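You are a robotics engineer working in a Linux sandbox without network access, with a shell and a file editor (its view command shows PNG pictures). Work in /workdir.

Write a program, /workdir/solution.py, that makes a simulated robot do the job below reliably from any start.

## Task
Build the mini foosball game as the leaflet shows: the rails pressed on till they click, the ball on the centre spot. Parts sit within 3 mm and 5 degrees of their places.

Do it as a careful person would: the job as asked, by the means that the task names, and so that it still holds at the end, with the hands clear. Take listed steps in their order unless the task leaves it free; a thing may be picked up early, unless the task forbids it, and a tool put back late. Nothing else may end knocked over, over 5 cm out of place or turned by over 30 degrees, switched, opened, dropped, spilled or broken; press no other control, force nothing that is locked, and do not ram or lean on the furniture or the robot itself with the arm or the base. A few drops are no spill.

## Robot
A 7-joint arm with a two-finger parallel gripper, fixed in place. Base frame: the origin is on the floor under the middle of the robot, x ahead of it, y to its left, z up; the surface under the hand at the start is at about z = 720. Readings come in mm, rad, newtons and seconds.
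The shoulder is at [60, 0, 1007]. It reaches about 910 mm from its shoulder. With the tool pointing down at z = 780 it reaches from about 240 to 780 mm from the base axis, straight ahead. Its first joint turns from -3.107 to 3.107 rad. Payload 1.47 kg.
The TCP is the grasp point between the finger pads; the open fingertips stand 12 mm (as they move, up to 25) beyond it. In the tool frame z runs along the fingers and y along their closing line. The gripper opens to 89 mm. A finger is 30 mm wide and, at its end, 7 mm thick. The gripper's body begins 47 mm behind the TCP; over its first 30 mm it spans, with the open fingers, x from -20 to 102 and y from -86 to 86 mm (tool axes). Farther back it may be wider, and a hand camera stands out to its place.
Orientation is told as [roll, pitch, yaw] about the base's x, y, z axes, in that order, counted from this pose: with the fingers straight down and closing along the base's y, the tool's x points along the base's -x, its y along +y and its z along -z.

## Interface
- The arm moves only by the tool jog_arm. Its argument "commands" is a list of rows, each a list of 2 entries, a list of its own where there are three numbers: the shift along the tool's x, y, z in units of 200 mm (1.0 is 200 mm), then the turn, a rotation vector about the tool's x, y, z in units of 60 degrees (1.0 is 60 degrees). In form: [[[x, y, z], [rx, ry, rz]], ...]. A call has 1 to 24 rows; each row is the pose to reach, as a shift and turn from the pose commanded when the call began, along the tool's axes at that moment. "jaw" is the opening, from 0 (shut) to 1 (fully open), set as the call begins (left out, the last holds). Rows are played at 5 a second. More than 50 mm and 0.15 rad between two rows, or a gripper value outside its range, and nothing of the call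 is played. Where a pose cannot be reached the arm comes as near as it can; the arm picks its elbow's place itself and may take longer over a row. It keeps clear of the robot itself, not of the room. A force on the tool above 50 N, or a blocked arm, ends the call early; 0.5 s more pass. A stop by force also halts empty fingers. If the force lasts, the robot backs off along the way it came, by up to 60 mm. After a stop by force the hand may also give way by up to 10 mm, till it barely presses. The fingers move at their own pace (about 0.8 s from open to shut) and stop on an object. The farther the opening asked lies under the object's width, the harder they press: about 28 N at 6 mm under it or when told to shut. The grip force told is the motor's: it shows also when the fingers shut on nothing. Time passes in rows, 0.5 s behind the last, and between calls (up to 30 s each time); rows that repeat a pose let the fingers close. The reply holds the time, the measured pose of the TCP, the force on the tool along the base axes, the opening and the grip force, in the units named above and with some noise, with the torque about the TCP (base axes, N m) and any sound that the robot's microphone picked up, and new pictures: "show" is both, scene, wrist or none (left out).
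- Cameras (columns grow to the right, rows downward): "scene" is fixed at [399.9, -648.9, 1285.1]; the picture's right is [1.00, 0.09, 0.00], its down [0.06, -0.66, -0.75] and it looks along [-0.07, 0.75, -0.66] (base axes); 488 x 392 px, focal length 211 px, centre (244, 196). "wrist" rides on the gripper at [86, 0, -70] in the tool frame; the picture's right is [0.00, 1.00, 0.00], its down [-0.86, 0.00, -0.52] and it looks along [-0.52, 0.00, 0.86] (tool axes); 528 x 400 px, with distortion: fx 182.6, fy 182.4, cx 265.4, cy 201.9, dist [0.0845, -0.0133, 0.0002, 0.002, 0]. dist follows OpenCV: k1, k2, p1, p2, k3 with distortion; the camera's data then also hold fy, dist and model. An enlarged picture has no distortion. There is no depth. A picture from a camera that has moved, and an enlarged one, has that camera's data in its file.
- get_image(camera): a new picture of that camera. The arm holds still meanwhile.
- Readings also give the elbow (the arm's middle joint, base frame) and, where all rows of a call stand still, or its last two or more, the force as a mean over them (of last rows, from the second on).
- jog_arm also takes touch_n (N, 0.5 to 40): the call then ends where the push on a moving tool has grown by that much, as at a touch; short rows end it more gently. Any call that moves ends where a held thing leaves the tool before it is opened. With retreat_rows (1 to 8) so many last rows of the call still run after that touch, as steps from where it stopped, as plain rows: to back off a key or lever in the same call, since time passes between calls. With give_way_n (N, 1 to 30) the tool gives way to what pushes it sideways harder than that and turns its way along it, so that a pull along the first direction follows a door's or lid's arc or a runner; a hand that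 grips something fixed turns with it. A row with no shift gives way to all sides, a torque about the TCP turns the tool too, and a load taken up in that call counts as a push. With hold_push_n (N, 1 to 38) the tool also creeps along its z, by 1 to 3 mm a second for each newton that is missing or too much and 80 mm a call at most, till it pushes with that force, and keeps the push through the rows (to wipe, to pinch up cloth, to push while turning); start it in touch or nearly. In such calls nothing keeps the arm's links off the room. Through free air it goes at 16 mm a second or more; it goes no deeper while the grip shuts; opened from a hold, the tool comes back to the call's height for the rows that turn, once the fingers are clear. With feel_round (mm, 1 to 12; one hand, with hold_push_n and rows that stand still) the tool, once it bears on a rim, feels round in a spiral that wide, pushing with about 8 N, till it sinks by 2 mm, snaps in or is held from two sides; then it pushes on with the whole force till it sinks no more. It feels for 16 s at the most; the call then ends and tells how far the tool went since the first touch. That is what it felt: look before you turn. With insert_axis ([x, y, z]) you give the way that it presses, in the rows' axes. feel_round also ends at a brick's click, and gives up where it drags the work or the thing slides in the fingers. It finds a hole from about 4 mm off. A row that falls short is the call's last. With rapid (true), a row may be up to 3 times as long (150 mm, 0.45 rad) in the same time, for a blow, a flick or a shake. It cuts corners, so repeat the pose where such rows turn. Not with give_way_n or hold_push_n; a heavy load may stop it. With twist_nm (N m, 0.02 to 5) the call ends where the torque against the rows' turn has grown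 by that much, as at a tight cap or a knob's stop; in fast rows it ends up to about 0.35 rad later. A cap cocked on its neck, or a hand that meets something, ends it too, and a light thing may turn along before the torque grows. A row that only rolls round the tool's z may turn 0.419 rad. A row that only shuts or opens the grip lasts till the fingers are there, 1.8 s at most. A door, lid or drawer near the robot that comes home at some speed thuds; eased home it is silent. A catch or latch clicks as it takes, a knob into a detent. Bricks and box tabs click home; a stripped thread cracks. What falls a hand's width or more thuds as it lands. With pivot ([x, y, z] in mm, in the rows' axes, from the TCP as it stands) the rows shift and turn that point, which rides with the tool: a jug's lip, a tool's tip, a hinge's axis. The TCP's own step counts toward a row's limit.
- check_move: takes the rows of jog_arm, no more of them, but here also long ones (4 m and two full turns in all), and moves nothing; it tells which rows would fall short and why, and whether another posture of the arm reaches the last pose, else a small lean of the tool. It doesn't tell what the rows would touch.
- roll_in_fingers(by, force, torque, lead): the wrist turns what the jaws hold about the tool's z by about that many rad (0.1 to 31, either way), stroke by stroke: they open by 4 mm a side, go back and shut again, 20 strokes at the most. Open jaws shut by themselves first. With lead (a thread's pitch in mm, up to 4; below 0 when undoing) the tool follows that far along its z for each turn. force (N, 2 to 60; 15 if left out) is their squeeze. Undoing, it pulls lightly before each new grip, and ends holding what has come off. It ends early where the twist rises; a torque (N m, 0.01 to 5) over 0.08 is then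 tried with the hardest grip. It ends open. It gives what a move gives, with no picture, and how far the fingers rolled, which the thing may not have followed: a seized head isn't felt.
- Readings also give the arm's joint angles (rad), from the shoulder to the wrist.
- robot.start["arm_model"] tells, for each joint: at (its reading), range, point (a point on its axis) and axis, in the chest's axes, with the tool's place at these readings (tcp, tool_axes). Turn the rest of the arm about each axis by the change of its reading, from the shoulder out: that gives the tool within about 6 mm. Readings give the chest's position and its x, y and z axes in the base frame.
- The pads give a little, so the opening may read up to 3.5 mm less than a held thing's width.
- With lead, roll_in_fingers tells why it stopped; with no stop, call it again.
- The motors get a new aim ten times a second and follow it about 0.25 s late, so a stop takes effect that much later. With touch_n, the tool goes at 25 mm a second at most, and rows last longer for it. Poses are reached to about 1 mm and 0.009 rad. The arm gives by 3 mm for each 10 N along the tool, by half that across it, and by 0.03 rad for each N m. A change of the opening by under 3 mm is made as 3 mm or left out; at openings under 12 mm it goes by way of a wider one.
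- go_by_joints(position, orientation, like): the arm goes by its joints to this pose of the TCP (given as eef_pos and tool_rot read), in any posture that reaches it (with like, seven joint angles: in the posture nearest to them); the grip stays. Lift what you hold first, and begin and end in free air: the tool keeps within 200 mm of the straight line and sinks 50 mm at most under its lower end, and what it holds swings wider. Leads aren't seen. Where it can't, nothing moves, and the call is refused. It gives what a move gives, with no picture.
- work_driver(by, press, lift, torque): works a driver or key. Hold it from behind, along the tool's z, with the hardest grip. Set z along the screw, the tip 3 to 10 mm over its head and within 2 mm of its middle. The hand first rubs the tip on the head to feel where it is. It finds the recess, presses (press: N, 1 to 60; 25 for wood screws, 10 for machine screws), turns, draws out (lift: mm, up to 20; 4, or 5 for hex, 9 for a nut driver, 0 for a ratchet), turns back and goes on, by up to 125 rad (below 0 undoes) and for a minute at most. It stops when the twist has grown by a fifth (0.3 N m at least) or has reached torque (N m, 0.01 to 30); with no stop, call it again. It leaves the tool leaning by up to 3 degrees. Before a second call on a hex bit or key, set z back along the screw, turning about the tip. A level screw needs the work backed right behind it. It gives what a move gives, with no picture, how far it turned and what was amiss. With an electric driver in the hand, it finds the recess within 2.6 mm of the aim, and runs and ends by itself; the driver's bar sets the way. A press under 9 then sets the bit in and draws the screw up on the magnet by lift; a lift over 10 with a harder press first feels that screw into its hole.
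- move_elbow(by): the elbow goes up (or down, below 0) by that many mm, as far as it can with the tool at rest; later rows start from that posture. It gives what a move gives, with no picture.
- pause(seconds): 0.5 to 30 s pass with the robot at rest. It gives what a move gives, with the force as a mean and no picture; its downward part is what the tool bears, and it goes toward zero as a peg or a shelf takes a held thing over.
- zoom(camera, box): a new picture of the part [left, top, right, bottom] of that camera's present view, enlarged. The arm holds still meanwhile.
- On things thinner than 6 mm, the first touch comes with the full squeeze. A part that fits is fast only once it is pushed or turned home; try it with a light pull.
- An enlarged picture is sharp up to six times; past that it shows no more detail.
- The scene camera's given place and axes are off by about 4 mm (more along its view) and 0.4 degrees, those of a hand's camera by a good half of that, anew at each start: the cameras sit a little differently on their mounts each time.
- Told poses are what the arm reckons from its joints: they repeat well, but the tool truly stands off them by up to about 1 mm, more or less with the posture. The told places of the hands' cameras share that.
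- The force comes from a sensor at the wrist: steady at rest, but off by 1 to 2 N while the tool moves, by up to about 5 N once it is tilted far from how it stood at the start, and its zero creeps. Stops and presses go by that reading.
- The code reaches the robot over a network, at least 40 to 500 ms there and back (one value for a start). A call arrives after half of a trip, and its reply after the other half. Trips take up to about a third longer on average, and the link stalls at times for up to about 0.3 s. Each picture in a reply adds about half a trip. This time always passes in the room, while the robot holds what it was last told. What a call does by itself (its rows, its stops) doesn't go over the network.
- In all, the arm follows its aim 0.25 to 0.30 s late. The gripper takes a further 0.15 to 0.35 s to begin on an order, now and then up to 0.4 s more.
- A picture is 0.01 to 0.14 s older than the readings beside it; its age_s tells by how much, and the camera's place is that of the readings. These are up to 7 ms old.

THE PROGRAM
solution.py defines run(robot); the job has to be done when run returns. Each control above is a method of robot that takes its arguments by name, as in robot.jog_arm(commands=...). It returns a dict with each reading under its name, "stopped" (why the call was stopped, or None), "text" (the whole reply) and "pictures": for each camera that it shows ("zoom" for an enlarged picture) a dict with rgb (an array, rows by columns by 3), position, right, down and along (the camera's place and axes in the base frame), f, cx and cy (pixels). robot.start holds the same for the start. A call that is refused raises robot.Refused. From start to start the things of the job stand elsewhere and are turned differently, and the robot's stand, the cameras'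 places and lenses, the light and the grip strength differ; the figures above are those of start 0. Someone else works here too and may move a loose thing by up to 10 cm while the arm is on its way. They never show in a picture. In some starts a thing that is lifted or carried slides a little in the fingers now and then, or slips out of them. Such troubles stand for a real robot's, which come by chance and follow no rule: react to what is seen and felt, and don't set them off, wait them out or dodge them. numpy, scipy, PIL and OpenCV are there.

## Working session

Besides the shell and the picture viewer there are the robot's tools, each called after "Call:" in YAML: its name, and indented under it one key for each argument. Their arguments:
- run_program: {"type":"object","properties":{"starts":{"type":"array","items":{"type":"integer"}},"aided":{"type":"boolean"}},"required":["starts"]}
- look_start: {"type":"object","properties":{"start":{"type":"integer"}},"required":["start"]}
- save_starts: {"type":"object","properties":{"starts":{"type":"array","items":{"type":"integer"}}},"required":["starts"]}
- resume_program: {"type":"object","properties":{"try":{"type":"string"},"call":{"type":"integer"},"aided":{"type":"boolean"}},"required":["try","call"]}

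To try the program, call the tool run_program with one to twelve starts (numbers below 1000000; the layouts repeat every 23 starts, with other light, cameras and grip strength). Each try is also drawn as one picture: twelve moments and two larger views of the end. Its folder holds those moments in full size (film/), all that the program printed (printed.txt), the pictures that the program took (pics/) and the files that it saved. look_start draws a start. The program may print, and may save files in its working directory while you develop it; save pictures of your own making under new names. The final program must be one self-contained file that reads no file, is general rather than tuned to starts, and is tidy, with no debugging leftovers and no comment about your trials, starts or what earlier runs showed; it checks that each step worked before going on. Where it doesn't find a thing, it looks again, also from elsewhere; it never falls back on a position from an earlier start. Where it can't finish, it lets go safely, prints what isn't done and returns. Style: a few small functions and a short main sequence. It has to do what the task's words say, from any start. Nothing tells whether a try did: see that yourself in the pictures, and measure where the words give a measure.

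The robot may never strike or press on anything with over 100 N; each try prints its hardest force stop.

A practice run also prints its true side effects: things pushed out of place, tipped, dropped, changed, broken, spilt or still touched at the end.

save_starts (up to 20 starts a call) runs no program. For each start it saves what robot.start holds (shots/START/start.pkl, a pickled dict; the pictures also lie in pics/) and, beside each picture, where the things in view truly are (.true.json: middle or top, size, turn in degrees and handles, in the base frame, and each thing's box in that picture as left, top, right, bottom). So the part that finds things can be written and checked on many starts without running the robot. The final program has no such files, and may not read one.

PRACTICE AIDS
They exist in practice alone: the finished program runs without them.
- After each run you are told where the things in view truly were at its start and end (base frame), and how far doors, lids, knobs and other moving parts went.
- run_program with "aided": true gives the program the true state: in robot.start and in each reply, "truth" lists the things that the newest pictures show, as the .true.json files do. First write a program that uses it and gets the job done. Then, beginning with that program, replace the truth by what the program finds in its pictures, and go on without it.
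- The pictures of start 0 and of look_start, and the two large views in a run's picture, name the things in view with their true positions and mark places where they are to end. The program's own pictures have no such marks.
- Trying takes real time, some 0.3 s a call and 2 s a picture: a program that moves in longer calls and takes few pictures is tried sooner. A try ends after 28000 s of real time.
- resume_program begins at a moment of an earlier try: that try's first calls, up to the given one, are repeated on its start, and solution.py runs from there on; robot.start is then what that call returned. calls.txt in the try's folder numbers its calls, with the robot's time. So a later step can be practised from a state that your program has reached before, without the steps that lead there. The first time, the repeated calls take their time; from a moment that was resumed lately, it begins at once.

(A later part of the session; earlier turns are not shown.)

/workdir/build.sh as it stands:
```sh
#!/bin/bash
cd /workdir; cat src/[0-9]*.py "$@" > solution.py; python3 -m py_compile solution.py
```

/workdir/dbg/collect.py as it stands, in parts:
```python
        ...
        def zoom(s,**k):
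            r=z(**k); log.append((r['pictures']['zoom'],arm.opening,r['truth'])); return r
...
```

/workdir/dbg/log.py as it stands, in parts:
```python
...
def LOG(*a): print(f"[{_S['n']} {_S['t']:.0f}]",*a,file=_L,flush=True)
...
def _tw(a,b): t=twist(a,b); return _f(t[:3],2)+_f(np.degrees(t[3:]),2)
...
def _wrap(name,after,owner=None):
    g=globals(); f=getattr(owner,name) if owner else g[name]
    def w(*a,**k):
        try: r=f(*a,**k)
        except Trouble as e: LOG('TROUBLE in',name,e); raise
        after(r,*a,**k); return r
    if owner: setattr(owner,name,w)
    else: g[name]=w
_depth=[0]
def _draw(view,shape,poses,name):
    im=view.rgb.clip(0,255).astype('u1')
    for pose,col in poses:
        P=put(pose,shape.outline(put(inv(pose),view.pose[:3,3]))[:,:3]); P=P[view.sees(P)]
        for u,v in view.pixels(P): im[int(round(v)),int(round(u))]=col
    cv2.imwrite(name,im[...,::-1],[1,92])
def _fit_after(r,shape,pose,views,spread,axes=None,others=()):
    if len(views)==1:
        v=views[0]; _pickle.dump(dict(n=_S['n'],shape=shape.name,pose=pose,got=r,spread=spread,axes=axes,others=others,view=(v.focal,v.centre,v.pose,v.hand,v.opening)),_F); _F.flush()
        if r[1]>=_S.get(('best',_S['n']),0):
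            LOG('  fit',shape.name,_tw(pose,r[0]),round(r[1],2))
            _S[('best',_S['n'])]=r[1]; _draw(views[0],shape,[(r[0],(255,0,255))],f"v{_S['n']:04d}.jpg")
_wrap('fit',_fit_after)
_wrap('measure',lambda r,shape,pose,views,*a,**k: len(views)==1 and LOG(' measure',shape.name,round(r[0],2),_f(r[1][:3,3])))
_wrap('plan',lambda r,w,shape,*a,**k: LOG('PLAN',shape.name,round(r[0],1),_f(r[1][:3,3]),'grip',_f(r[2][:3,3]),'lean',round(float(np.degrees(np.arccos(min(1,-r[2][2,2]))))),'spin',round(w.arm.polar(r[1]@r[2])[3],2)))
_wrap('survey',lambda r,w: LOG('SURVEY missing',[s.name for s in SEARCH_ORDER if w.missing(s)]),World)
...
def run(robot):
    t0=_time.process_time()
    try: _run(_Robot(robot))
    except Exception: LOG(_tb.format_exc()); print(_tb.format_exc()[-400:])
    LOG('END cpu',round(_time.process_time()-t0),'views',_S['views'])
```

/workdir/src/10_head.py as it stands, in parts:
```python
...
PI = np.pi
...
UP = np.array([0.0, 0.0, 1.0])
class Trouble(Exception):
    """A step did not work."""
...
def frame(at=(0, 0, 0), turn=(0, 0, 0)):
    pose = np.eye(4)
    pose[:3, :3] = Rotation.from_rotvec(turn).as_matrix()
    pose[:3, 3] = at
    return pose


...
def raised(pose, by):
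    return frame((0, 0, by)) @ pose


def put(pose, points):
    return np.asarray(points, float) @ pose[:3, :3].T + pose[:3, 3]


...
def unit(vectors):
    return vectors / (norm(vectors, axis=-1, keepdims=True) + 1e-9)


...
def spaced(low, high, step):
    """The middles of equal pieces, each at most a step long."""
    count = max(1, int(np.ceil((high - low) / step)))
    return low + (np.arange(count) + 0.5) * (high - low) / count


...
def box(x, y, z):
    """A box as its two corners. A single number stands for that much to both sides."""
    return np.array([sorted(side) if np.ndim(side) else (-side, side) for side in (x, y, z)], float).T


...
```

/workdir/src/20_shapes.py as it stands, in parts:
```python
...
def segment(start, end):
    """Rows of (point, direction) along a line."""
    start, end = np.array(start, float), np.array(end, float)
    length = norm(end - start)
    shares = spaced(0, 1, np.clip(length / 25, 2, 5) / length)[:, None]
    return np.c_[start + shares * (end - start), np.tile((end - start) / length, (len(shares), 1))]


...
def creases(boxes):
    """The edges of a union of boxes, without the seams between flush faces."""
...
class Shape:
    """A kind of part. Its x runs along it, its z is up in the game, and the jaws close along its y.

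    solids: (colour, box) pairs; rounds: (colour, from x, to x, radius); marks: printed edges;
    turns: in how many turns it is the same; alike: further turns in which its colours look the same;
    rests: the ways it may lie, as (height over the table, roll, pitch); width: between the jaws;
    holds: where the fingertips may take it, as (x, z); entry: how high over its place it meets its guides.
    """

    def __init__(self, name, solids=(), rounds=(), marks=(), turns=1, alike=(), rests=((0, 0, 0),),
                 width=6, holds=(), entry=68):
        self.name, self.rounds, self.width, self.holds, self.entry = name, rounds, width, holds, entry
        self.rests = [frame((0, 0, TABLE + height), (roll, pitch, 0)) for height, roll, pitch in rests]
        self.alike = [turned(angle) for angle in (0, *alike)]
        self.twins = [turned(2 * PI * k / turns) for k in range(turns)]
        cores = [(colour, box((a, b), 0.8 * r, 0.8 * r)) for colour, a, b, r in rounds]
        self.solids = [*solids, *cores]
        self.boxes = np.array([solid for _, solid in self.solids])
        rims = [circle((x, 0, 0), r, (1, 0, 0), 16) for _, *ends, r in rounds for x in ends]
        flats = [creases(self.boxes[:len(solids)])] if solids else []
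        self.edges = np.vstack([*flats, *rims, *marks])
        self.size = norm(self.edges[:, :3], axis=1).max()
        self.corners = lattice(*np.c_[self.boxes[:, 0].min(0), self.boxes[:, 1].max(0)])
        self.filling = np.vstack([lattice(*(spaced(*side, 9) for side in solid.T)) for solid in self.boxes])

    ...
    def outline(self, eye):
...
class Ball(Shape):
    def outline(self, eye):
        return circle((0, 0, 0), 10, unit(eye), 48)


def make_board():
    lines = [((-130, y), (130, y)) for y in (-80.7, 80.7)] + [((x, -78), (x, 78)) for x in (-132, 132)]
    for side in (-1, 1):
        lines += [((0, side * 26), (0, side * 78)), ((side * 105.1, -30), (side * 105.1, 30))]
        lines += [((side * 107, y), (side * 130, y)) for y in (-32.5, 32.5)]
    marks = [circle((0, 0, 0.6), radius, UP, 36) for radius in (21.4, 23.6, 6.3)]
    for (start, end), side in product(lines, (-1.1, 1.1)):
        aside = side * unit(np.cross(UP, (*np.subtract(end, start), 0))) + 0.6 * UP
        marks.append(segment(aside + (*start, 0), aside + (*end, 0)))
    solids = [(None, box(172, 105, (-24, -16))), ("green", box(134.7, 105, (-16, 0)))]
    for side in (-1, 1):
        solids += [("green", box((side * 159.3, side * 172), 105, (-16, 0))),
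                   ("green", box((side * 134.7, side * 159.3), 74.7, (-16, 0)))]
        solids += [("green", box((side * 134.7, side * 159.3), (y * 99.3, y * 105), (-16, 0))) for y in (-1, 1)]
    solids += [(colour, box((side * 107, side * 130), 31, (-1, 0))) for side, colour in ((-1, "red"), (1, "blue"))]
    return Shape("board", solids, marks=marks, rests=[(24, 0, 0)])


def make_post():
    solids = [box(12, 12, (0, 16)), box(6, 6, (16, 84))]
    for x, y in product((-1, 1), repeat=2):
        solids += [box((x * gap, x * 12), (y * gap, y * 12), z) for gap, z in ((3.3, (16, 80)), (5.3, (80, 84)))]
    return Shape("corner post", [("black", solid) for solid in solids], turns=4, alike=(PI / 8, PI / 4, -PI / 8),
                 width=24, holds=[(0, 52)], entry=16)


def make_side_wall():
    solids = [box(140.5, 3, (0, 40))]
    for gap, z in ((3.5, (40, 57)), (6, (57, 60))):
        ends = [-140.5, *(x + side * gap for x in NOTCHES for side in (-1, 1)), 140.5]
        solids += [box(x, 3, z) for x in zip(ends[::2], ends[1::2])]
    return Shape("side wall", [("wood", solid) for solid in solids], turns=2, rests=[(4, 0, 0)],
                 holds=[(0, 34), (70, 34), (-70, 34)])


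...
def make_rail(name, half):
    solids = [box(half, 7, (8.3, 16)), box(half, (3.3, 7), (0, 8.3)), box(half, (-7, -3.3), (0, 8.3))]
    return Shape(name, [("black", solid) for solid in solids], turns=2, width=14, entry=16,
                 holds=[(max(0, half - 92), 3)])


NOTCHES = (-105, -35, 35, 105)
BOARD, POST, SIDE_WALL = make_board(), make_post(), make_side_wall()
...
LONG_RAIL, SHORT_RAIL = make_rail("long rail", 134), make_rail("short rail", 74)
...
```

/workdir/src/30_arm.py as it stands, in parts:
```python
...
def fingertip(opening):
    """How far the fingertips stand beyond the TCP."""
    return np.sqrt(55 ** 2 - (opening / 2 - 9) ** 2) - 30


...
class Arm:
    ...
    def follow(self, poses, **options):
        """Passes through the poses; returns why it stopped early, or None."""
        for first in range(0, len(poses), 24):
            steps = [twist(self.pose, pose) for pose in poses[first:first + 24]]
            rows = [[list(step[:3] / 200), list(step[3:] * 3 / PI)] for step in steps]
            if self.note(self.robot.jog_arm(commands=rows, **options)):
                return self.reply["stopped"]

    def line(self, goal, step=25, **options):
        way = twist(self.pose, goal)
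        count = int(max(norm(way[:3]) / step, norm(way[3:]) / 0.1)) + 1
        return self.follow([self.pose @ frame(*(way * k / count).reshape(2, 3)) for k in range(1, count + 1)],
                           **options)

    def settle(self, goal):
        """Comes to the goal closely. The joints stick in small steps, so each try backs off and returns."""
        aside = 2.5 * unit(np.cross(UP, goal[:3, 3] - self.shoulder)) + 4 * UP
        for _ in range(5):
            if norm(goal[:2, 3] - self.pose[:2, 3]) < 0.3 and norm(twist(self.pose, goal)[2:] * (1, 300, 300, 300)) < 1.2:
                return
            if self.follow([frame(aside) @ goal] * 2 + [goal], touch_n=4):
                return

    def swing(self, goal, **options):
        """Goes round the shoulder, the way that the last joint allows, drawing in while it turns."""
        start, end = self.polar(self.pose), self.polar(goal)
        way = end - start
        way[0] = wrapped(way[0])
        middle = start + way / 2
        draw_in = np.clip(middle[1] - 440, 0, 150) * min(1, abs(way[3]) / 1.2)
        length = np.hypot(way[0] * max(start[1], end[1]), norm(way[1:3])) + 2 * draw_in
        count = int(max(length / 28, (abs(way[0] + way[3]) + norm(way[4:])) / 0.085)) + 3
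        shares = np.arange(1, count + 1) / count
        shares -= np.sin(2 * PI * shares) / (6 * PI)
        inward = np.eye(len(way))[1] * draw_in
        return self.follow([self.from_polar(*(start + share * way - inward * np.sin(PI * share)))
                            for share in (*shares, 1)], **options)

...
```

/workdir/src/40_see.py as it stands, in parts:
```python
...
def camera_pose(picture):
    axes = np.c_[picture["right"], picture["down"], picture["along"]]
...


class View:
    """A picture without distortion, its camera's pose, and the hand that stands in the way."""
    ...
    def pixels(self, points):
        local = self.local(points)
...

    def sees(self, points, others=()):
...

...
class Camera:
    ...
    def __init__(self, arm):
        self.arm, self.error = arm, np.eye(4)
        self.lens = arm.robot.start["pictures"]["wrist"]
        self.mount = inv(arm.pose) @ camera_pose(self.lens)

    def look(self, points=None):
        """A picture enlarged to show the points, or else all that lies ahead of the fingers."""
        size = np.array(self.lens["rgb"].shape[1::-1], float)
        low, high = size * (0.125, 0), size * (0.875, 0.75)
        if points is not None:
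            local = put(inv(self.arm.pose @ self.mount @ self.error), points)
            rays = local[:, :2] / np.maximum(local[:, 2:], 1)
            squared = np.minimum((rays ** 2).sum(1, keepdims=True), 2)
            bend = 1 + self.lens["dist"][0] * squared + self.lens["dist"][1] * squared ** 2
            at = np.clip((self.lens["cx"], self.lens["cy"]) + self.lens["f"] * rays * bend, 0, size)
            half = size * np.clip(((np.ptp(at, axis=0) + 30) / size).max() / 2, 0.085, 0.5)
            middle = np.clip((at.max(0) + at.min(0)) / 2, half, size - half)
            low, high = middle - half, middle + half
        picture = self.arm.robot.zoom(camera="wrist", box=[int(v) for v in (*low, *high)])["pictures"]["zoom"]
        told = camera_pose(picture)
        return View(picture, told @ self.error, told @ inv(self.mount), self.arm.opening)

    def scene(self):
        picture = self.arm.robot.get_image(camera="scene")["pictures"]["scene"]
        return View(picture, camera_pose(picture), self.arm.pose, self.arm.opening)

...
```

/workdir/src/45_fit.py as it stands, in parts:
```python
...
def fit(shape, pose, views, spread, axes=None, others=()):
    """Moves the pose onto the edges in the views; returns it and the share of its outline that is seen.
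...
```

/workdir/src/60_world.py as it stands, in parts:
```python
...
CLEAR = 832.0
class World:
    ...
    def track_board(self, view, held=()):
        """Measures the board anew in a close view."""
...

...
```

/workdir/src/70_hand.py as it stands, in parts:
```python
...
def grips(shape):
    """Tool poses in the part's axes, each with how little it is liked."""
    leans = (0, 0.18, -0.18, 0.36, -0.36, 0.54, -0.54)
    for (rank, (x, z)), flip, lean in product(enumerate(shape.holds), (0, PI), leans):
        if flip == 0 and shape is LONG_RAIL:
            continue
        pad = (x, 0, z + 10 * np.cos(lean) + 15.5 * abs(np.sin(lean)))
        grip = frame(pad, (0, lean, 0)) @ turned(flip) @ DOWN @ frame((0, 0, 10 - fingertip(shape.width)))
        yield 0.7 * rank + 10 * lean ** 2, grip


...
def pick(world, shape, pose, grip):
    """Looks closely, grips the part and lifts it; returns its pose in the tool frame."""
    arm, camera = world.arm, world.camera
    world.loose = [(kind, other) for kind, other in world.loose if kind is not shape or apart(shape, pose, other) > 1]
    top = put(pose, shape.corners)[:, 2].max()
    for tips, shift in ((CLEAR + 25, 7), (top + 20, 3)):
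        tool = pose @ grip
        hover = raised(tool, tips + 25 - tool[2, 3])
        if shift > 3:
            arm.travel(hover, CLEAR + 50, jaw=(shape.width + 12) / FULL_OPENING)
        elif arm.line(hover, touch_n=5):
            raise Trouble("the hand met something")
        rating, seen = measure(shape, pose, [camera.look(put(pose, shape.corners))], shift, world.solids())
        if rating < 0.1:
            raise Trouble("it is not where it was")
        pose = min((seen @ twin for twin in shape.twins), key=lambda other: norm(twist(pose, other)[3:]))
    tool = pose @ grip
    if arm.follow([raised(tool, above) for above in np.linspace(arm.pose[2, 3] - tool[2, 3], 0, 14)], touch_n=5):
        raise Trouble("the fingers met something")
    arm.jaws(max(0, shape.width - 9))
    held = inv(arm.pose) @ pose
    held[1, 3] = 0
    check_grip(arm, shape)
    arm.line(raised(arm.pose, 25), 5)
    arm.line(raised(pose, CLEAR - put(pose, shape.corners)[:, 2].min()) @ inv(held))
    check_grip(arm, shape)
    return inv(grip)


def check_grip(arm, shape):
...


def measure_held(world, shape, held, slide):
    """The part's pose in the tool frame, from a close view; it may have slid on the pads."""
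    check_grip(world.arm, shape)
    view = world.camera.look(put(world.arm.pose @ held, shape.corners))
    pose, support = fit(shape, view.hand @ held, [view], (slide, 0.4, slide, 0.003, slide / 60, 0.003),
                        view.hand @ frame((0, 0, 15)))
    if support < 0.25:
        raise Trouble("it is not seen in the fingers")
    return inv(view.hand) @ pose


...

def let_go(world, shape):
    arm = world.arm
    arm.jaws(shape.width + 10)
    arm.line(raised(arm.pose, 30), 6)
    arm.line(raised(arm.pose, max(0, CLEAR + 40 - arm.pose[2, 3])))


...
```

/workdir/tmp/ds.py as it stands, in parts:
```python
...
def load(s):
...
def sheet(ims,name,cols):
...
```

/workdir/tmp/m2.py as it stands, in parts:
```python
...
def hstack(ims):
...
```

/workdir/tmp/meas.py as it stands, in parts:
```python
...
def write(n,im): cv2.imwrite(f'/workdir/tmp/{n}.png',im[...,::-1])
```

View /workdir/tmp/o.png

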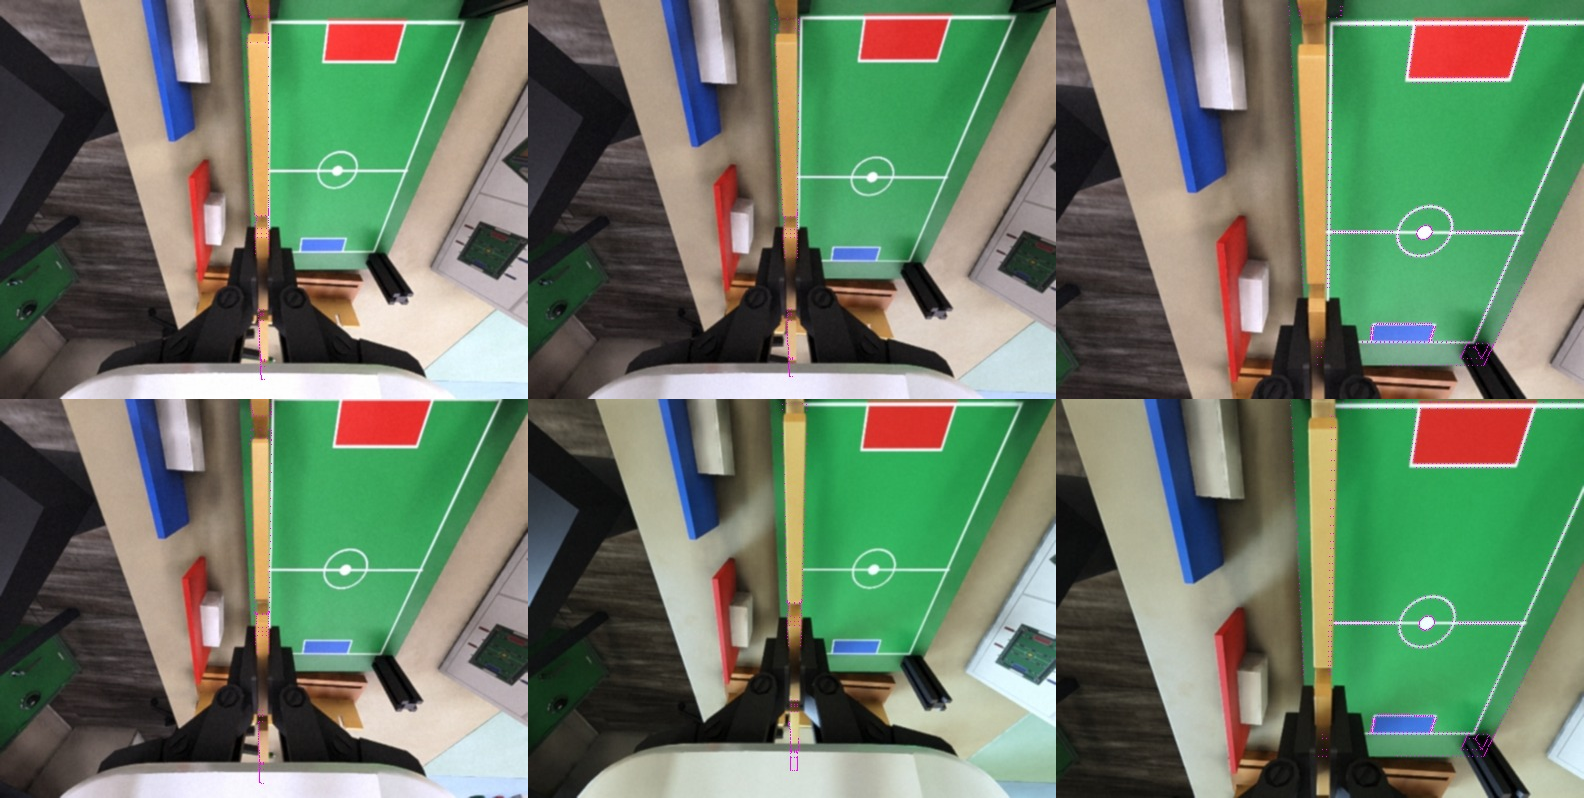

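```bash
cd /workdir && grep -E "CAL" runs/012_start30/log.txt; awk '/PLAN/{c++} c>=1 && c<5' runs/012_start30/log.txt | grep -A1 -E "PICK|jog_arm (9|1[0-9]|2[0-4])  " | grep "fit corner"; cat > dbg/z.py <<'EOF'


def run(robot):
    import pickle
    arm=Arm(robot); out=[]
    for b in ((205,0,325,90),(205,160,325,250),(205,260,325,350),(150,150,380,324)):
        out.append(robot.zoom(camera='wrist',box=list(b))['pictures']['zoom'])
    pickle.dump((out,arm.pose),open('z.pkl','wb'))
EOF
./build.sh dbg/z.py
```

```text
[18 41] CAL (0.09 1.87 -0.71)(-0.00 -0.28 -0.06) (399.5 400.4 743.9)
[59 147]   fit corner post (1.99 0.02 0.45)(-0.26 -0.67 0.02) 0.56
[85 188]   fit corner post (1.27 0.49 -1.82)(0.07 -0.44 -0.00) 0.64
[110 256]   fit corner post (-0.83 0.49 -0.24)(0.07 0.10 -0.01) 0.55
```

Call:
resume_program:
  try: "012_start30"
  call: 162

```text
start 30: the program ran to its end; ended at 351 s after 4 calls; force stops 0; side effects: minifoos side0 is still touched; picture: runs/013_start30/film.png
truly, at the start (base frame, mm): game board middle [399.0, 399.0, 732.0], turned -41.0 degrees; corner post middle [150.0, 347.0, 762.0], turned -31.0 degrees; corner post middle [108.0, 381.0, 762.0], turned -24.0 degrees; corner post middle [267.0, 226.0, 762.0], turned -32.0 degrees; corner post middle [398.0, 68.0, 762.0], turned 111.0 degrees; side wall middle [522.0, 212.0, 754.0], turned 44.0 degrees; red goal wall middle [351.0, 228.0, 750.0], turned -47.0 degrees; side wall middle [552.0, 181.0, 754.0], turned 44.0 degrees; blue goal wall middle [205.0, 359.0, 750.0], turned -44.0 degrees; red two-player rod middle [142.0, 535.0, 758.0], turned -45.0 degrees; blue three-player rod middle [134.0, 604.0, 758.0], turned 135.0 degrees; red three-player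 rod middle [65.0, 611.0, 758.0], turned -45.0 degrees; blue two-player rod middle [210.0, 527.0, 758.0], turned 135.0 degrees; small ball middle [-24.0, 629.0, 734.0], turned -72.0 degrees; long rail middle [578.0, 122.0, 728.0], turned 45.0 degrees; short rail middle [596.0, -18.0, 728.0], turned 57.0 degrees
truly, at the end (base frame, mm): game board middle [399.0, 398.0, 732.0], turned -41.0 degrees; corner post middle [567.0, 368.0, 770.0], turned 49.0 degrees; corner post middle [344.0, 560.0, 770.0], turned -41.0 degrees; corner post middle [230.0, 428.0, 770.0], turned -40.0 degrees; corner post middle [453.0, 237.0, 770.0], turned -41.0 degrees; side wall middle [344.0, 333.0, 862.0], turned 139.0 degrees; red goal wall middle [351.0, 228.0, 750.0], turned -47.0 degrees; side wall middle [552.0, 181.0, 754.0], turned 44.0 degrees; blue goal wall middle [205.0, 359.0, 750.0], turned -44.0 degrees; red two-player rod middle [142.0, 535.0, 758.0], turned -45.0 degrees; blue three-player rod middle [134.0, 604.0, 758.0], turned 135.0 degrees; red three-player rod middle [65.0, 611.0, 758.0], turned -45.0 degrees; blue two-player rod middle [210.0, 527.0, 758.0], turned 135.0 degrees; small ball middle [-24.0, 629.0, 734.0], turned -72.0 degrees; long rail middle [578.0, 122.0, 728.0], turned 45.0 degrees; short rail middle [596.0, -18.0, 728.0], turned 57.0 degrees
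```

```bash
cd /workdir && python3 - <<'EOF'
import sys; sys.path.insert(0,'/workdir/tmp')
from ds import *
out,P=pickle.load(open('/workdir/runs/013_start30/z.pkl','rb'))
sheet([o['rgb'][:,164:364] for o in out],'o',4)
EOF
```

```text
(no output)
```

View /workdir/tmp/o.png

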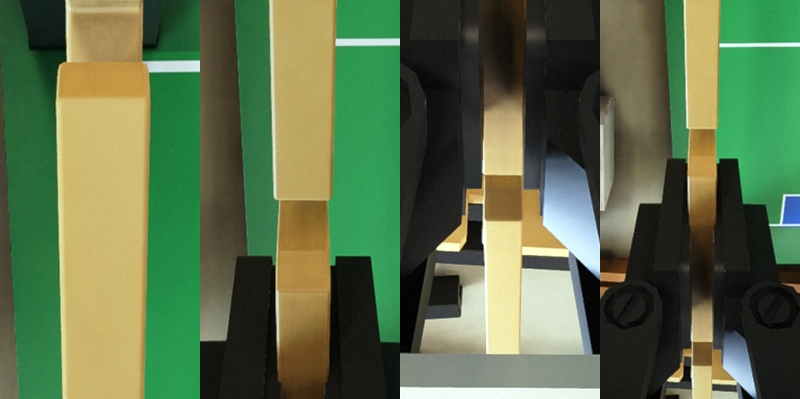

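```bash
cd /workdir && cat > tmp/t7.py <<'EOF'
import sys; sys.path.insert(0,'/workdir/tmp')
from ds import *
from scipy.optimize import least_squares
from scipy.ndimage import gaussian_filter1d
out,P=pickle.load(open('/workdir/runs/013_start30/z.pkl','rb'))
X=frame((0.09,1.87,-0.71),np.radians((0,-.28,-.06)))
rows={0:[7,62,97],1:[200,251,292],2:[175,219]}; ang=[]
for k,rs in rows.items():
    o=out[k]; v=View(o,camera_pose(o)@X,P,6)
    for r in rs:
        u=int(v.pixels(put(P,(60-40*k,0,0)))[0]); g=norm(gaussian_filter1d(v.rgb[:,u-8:u+8].mean(1),1,axis=0,order=1),axis=1)
        j=max(1,r-5)+g[max(1,r-5):r+5].argmax(); a,b,c=g[j-1:j+2]; y=j+.5*(a-c)/(a-2*b+c)
        d=(inv(P)@v.pose)[:3,:3]@np.r_[(np.array([u,y])-v.centre)/v.focal,1]; ang.append(np.arctan2(d[0],d[2])); print(k,round(y,2),round(b,1),np.degrees(ang[-1]).round(2))
eye=(inv(P)@v.pose)[:3,3]; print(eye)
def res(x,g):
    w,t,c,dp=g
    pts=np.array([(105+w,dp),(105-w,c),(105-t,0),(35+t,0),(35-w,c),(35-t,0),(-35+t,0),(-35-t,0)])
    px=pts[:,0]*np.cos(x[2])+pts[:,1]*np.sin(x[2])+x[0]; pz=-pts[:,0]*np.sin(x[2])+pts[:,1]*np.cos(x[2])+x[1]
    return (np.arctan2(px-eye[0],pz-eye[2])-ang)*np.hypot(px-eye[0],pz-eye[2])
s=least_squares(lambda x:res(x,(3.5,6,4,20)),[0,0,0]); print(s.x[:2].round(2),np.degrees(s.x[2]).round(2),s.fun.round(2))
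s=least_squares(lambda x:res(x[:3],x[3:]),[0,0,0,3.5,6,4,20]); print(s.x.round(2),np.degrees(s.x[2]).round(2),s.fun.round(2))
print('nominal top z',fingertip(6)-26)
EOF
python3 tmp/t7.py
```

```text
0 7.13 14.0 14.53
0 61.7 7.4 12.63
0 97.24 11.3 11.32
1 199.96 35.0 -32.13
1 250.25 10.1 -35.68
1 292.55 5.3 -38.63
2 174.69 54.0 -58.34
2 220.59 47.8 -60.82
[ 84.3228161    0.99621823 -72.14539375]
[-0.68 -1.87] 0.06 [ 0.15 -0.11 -0.05  0.09 -0.16  0.11 -0.   -0.03]
[-0.68 -1.95  0.    3.4   6.01  4.29 20.79] 0.22 [ 0. -0.  0. -0. -0.  0.  0. -0.]
nominal top z -1.3282522686534222
```

```bash
cd /workdir && python3 - <<'EOF'
p='/workdir/src/20_shapes.py'; s=open(p).read()
s=s.replace("shares = spaced(0, 1, np.clip(length / 25, 2, 5) / length)[:, None]","shares = spaced(0, 1, 0.4 / length ** 0.45)[:, None]")
s=s.replace("marks: printed edges;","edges: those of the solids\n    if none are given;")
s=s.replace("marks=(), turns","edges=None, turns")
s=s.replace('''        flats = [creases(self.boxes[:len(solids)])] if solids else []
        self.edges = np.vstack([*flats, *rims, *marks])
''','''        self.edges = np.vstack([creases(self.boxes[:len(solids)]) if edges is None else edges, *rims])
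''')
s=s.replace('''    solids += [(colour, box((side * 107''','''    edges = np.vstack([creases(np.array([solid for _, solid in solids])), *marks])
    solids += [(colour, box((side * 107''').replace("marks=marks,","edges=edges,")
s=s.replace('''    return Shape("corner post", [("black", solid) for solid in solids], turns=4,''','''    edges = creases(np.array(solids))
    return Shape("corner post", [("black", solid) for solid in solids], edges=edges[abs(edges[:, 2] - 81.9) > 2],
                 turns=4,''')
s=s.replace("((3.5, (40, 57)), (6, (57, 60)))","((3.5, (40, 56)), (6, (56, 60)))")
s=s.replace('''    return Shape("side wall", [("wood", solid) for solid in solids], turns=2,''','''    notch = ((-6, 60), (-3.5, 56), (-3.5, 40), (3.5, 40), (3.5, 56), (6, 60))
    rim = [(-140.5, 0), (-140.5, 60), *((at + x, z) for at in NOTCHES for x, z in notch), (140.5, 60), (140.5, 0)]
    edges = [segment((x, -3, z), (x, 3, z)) for x, z in rim]
    edges += [segment((x, y, z), (u, y, w)) for (x, z), (u, w) in zip(rim, rim[1:] + rim[:1]) for y in (-3, 3)]
    return Shape("side wall", [("wood", solid) for solid in solids], edges=np.vstack(edges), turns=2,''')
s=s.replace("holds=[(0, 34), (70, 34), (-70, 34)]","holds=[(10, 34), (80, 34), (-60, 34)], seen_end=True")
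s=s.replace("width=6, holds=(), entry=68):","width=6, holds=(), entry=68, seen_end=False):\n        self.flips = (PI,) if seen_end else (0, PI)")
s=s.replace("holds=[(max(0, half - 92), 3)])","holds=[(max(0, half - 88), 3)], seen_end=True)")
s=s.replace("], seen_end=True",  "], seen_end=True")
open(p,'w').write(s)

p='/workdir/src/40_see.py'; s=open(p).read()
a=s.index("    def look("); b=s.index("    def scene(")
s=s[:a]+'''    def zoom(self, low, high):
        half = self.size * np.clip(((high - low) / self.size).max() / 2, 0.085, 0.5)
        middle = np.clip((low + high) / 2, half, self.size - half)
        region = [int(value) for value in (*(middle - half), *(middle + half))]
        picture = self.arm.robot.zoom(camera="wrist", box=region)["pictures"]["zoom"]
        told = camera_pose(picture)
        return View(picture, told @ self.error, told @ inv(self.mount), self.arm.opening)

    def look(self):
        """A picture of all that lies ahead of the fingers."""
        return self.zoom(self.size * (0.125, 0), self.size * (0.875, 0.75))

    def study(self, shape, pose, rows=120):
        """Enlarged pictures of a part, strip by strip."""
        local = put(inv(self.arm.pose @ self.mount @ self.error) @ pose, shape.edges[:, :3])
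        rays = local[:, :2] / np.maximum(local[:, 2:], 1)
        squared = np.minimum((rays ** 2).sum(1, keepdims=True), 2)
        bend = 1 + self.lens["dist"][0] * squared + self.lens["dist"][1] * squared ** 2
        at = np.clip((self.lens["cx"], self.lens["cy"]) + self.lens["f"] * rays * bend, 0, self.size * (1, 0.82))
        (left, top), (right, bottom) = at.min(0) - 18, at.max(0) + 18
        cuts = np.linspace(max(top, 0), bottom, int((bottom - max(top, 0)) / max(rows, 0.75 * (right - left))) + 2)
        return [self.zoom(np.array([left, a - 5]), np.array([right, b + 5])) for a, b in zip(cuts, cuts[1:])]

'''+s[b:]
s=s.replace('''        self.mount = inv''','''        self.size = np.array(self.lens["rgb"].shape[1::-1], float)
        self.mount = inv''')
open(p,'w').write(s)

p='/workdir/src/30_arm.py'; s=open(p).read()
a=s.index("    def settle("); b=s.index("    def swing(")
s=s[:a]+'''    def settle(self, goal, held):
        """Brings a held part closely to the goal. The joints stick in small steps, so each try backs off first."""
        aside = frame(2.5 * unit(np.cross(UP, goal[:3, 3] - self.shoulder)) + 4 * UP)
        for _ in range(3):
            if self.follow([aside @ goal] * 2 + [goal] * 2, touch_n=4) or norm(((goal - self.pose) @ held)[:2, 3]) < 0.4:
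                return

'''+s[b:]
open(p,'w').write(s)

p='/workdir/src/70_hand.py'; s=open(p).read()
s=s.replace("product(enumerate(shape.holds), (0, PI), leans):\n        if flip == 0 and shape is LONG_RAIL:\n            continue\n","product(enumerate(shape.holds), shape.flips, leans):\n")
s=s.replace("[camera.look(put(pose, shape.corners))]","camera.study(shape, pose, 400)")
a=s.index("def measure_held("); b=s.index("def let_go(")
s=s[:a]+'''def measure_held(world, shape, held):
    """The part's pose in the tool frame, from close views; it may have slid on the pads."""
    check_grip(world.arm, shape)
    views = world.camera.study(shape, world.arm.pose @ held)
    hand = views[0].hand
    pose, support = fit(shape, hand @ held, views, (7, 0.3, 7, 0.001, 0.08, 0.001), hand @ frame((0, 0, 15)))
    if support < 0.25:
        raise Trouble("it is not seen in the fingers")
    return inv(hand) @ pose


def place(world, shape, held, spot):
    """Carries the part to its spot on the board and lowers it until it is borne."""
    arm = world.arm

    def tool(above):
        return world.board @ raised(spot, above) @ inv(held)

    arm.swing(tool(CLEAR - put(world.board @ spot, shape.corners)[:, 2].min()))
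    for attempt in range(4):
        check_grip(arm, shape)
        arm.line(tool(shape.entry + 20), 20)
        arm.line(tool(shape.entry + 8), 5, touch_n=5)
        world.track_board(world.camera.look(), [(shape.boxes, arm.pose @ held)])
        held = measure_held(world, shape, held)
        arm.settle(tool(shape.entry + 2.5), held)
        if not arm.line(tool(max(0, shape.entry - 8)), 1.5, touch_n=4):
            arm.line(tool(-0.5), 4, touch_n=6)
        elif shape is POST:
            arm.follow([arm.pose] * 2, hold_push_n=8, feel_round=2.5, insert_axis=list(-arm.pose[2, :3]))
        if arm.pose[2, 3] - tool(0)[2, 3] < (9 if shape in (LONG_RAIL, SHORT_RAIL) else 2):
            return
    raise Trouble("it does not go in")


'''+s[b:]
open(p,'w').write(s)

p='/workdir/dbg/log.py'; s=open(p).read()
a=s.index("def _fit_after"); b=s.index("_wrap('fit'")
s=s[:a]+'''def _fit_after(r,shape,pose,views,spread,axes=None,others=()):
    if len(views)<=4:
        _pickle.dump(dict(n=_S['n'],k=[v.k for v in views],shape=shape.name,pose=pose,got=r,spread=spread,axes=axes,others=others,views=[(v.focal,v.centre,v.pose,v.hand,v.opening) for v in views]),_F); _F.flush()
        if r[1]>=_S.get(('best',_S['n']),0):
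            A=pose if axes is None else axes
            LOG('  fit',shape.name,len(views),_tw(A,r[0]@inv(pose)@A),round(r[1],2))
            _S[('best',_S['n'])]=r[1]; cv2.imwrite(f"v{_S['n']:04d}.jpg",np.hstack([_draw(v,shape,r[0]) for v in views])[...,::-1],[1,92])
_wrap('__init__',lambda r,v,*a: setattr(v,'k',_S['views']),View)
'''+s[b:]
a=s.index("def _draw"); b=s.index("def _fit_after")
s=s[:a]+'''def _draw(view,shape,pose):
    im=view.rgb.clip(0,255).astype('u1')
    P=put(pose,shape.outline(put(inv(pose),view.pose[:3,3]))[:,:3]); P=P[view.sees(P)]
    for u,v in view.pixels(P): im[int(round(v)):,int(round(u)):][:2,:2]=(255,0,255)
    return im
'''+s[b:]
s=s.replace("len(views)==1 and LOG(' measure'","len(views)<=4 and LOG(' measure'").replace("print(_tb.format_exc()[-400:])","print(_tb.format_exc().strip().split('\\n')[-1])")
open(p,'w').write(s)
EOF
grep -n "def grips" -A9 src/70_hand.py; ./build.sh dbg/log.py; export OMP_NUM_THREADS=1; python3 tmp/t1.py | grep -v "^ " | head -3; python3 tmp/t3.py 7
```

```text
3:def grips(shape):
4-    """Tool poses in the part's axes, each with how little it is liked."""
5-    leans = (0, 0.18, -0.18, 0.36, -0.36, 0.54, -0.54)
6-    for (rank, (x, z)), flip, lean in product(enumerate(shape.holds), shape.flips, leans):
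7-        pad = (x, 0, z + 10 * np.cos(lean) + 15.5 * abs(np.sin(lean)))
8-        grip = frame(pad, (0, lean, 0)) @ turned(flip) @ DOWN @ frame((0, 0, 10 - fingertip(shape.width)))
9-        yield 0.7 * rank + 10 * lean ** 2, grip
10-
11-
12-def strain(arm, tool, opening, points):
1 [-0.17 -1.09  0.17] 0.28 1.0
2 [-0.21  0.69  0.09] 0.09 1.0
4 [ 0.51 -0.1  -0.23] 0.45 1.0
== 7 side w 0.30/0.04; corner 0.22/0.07; t 33
```

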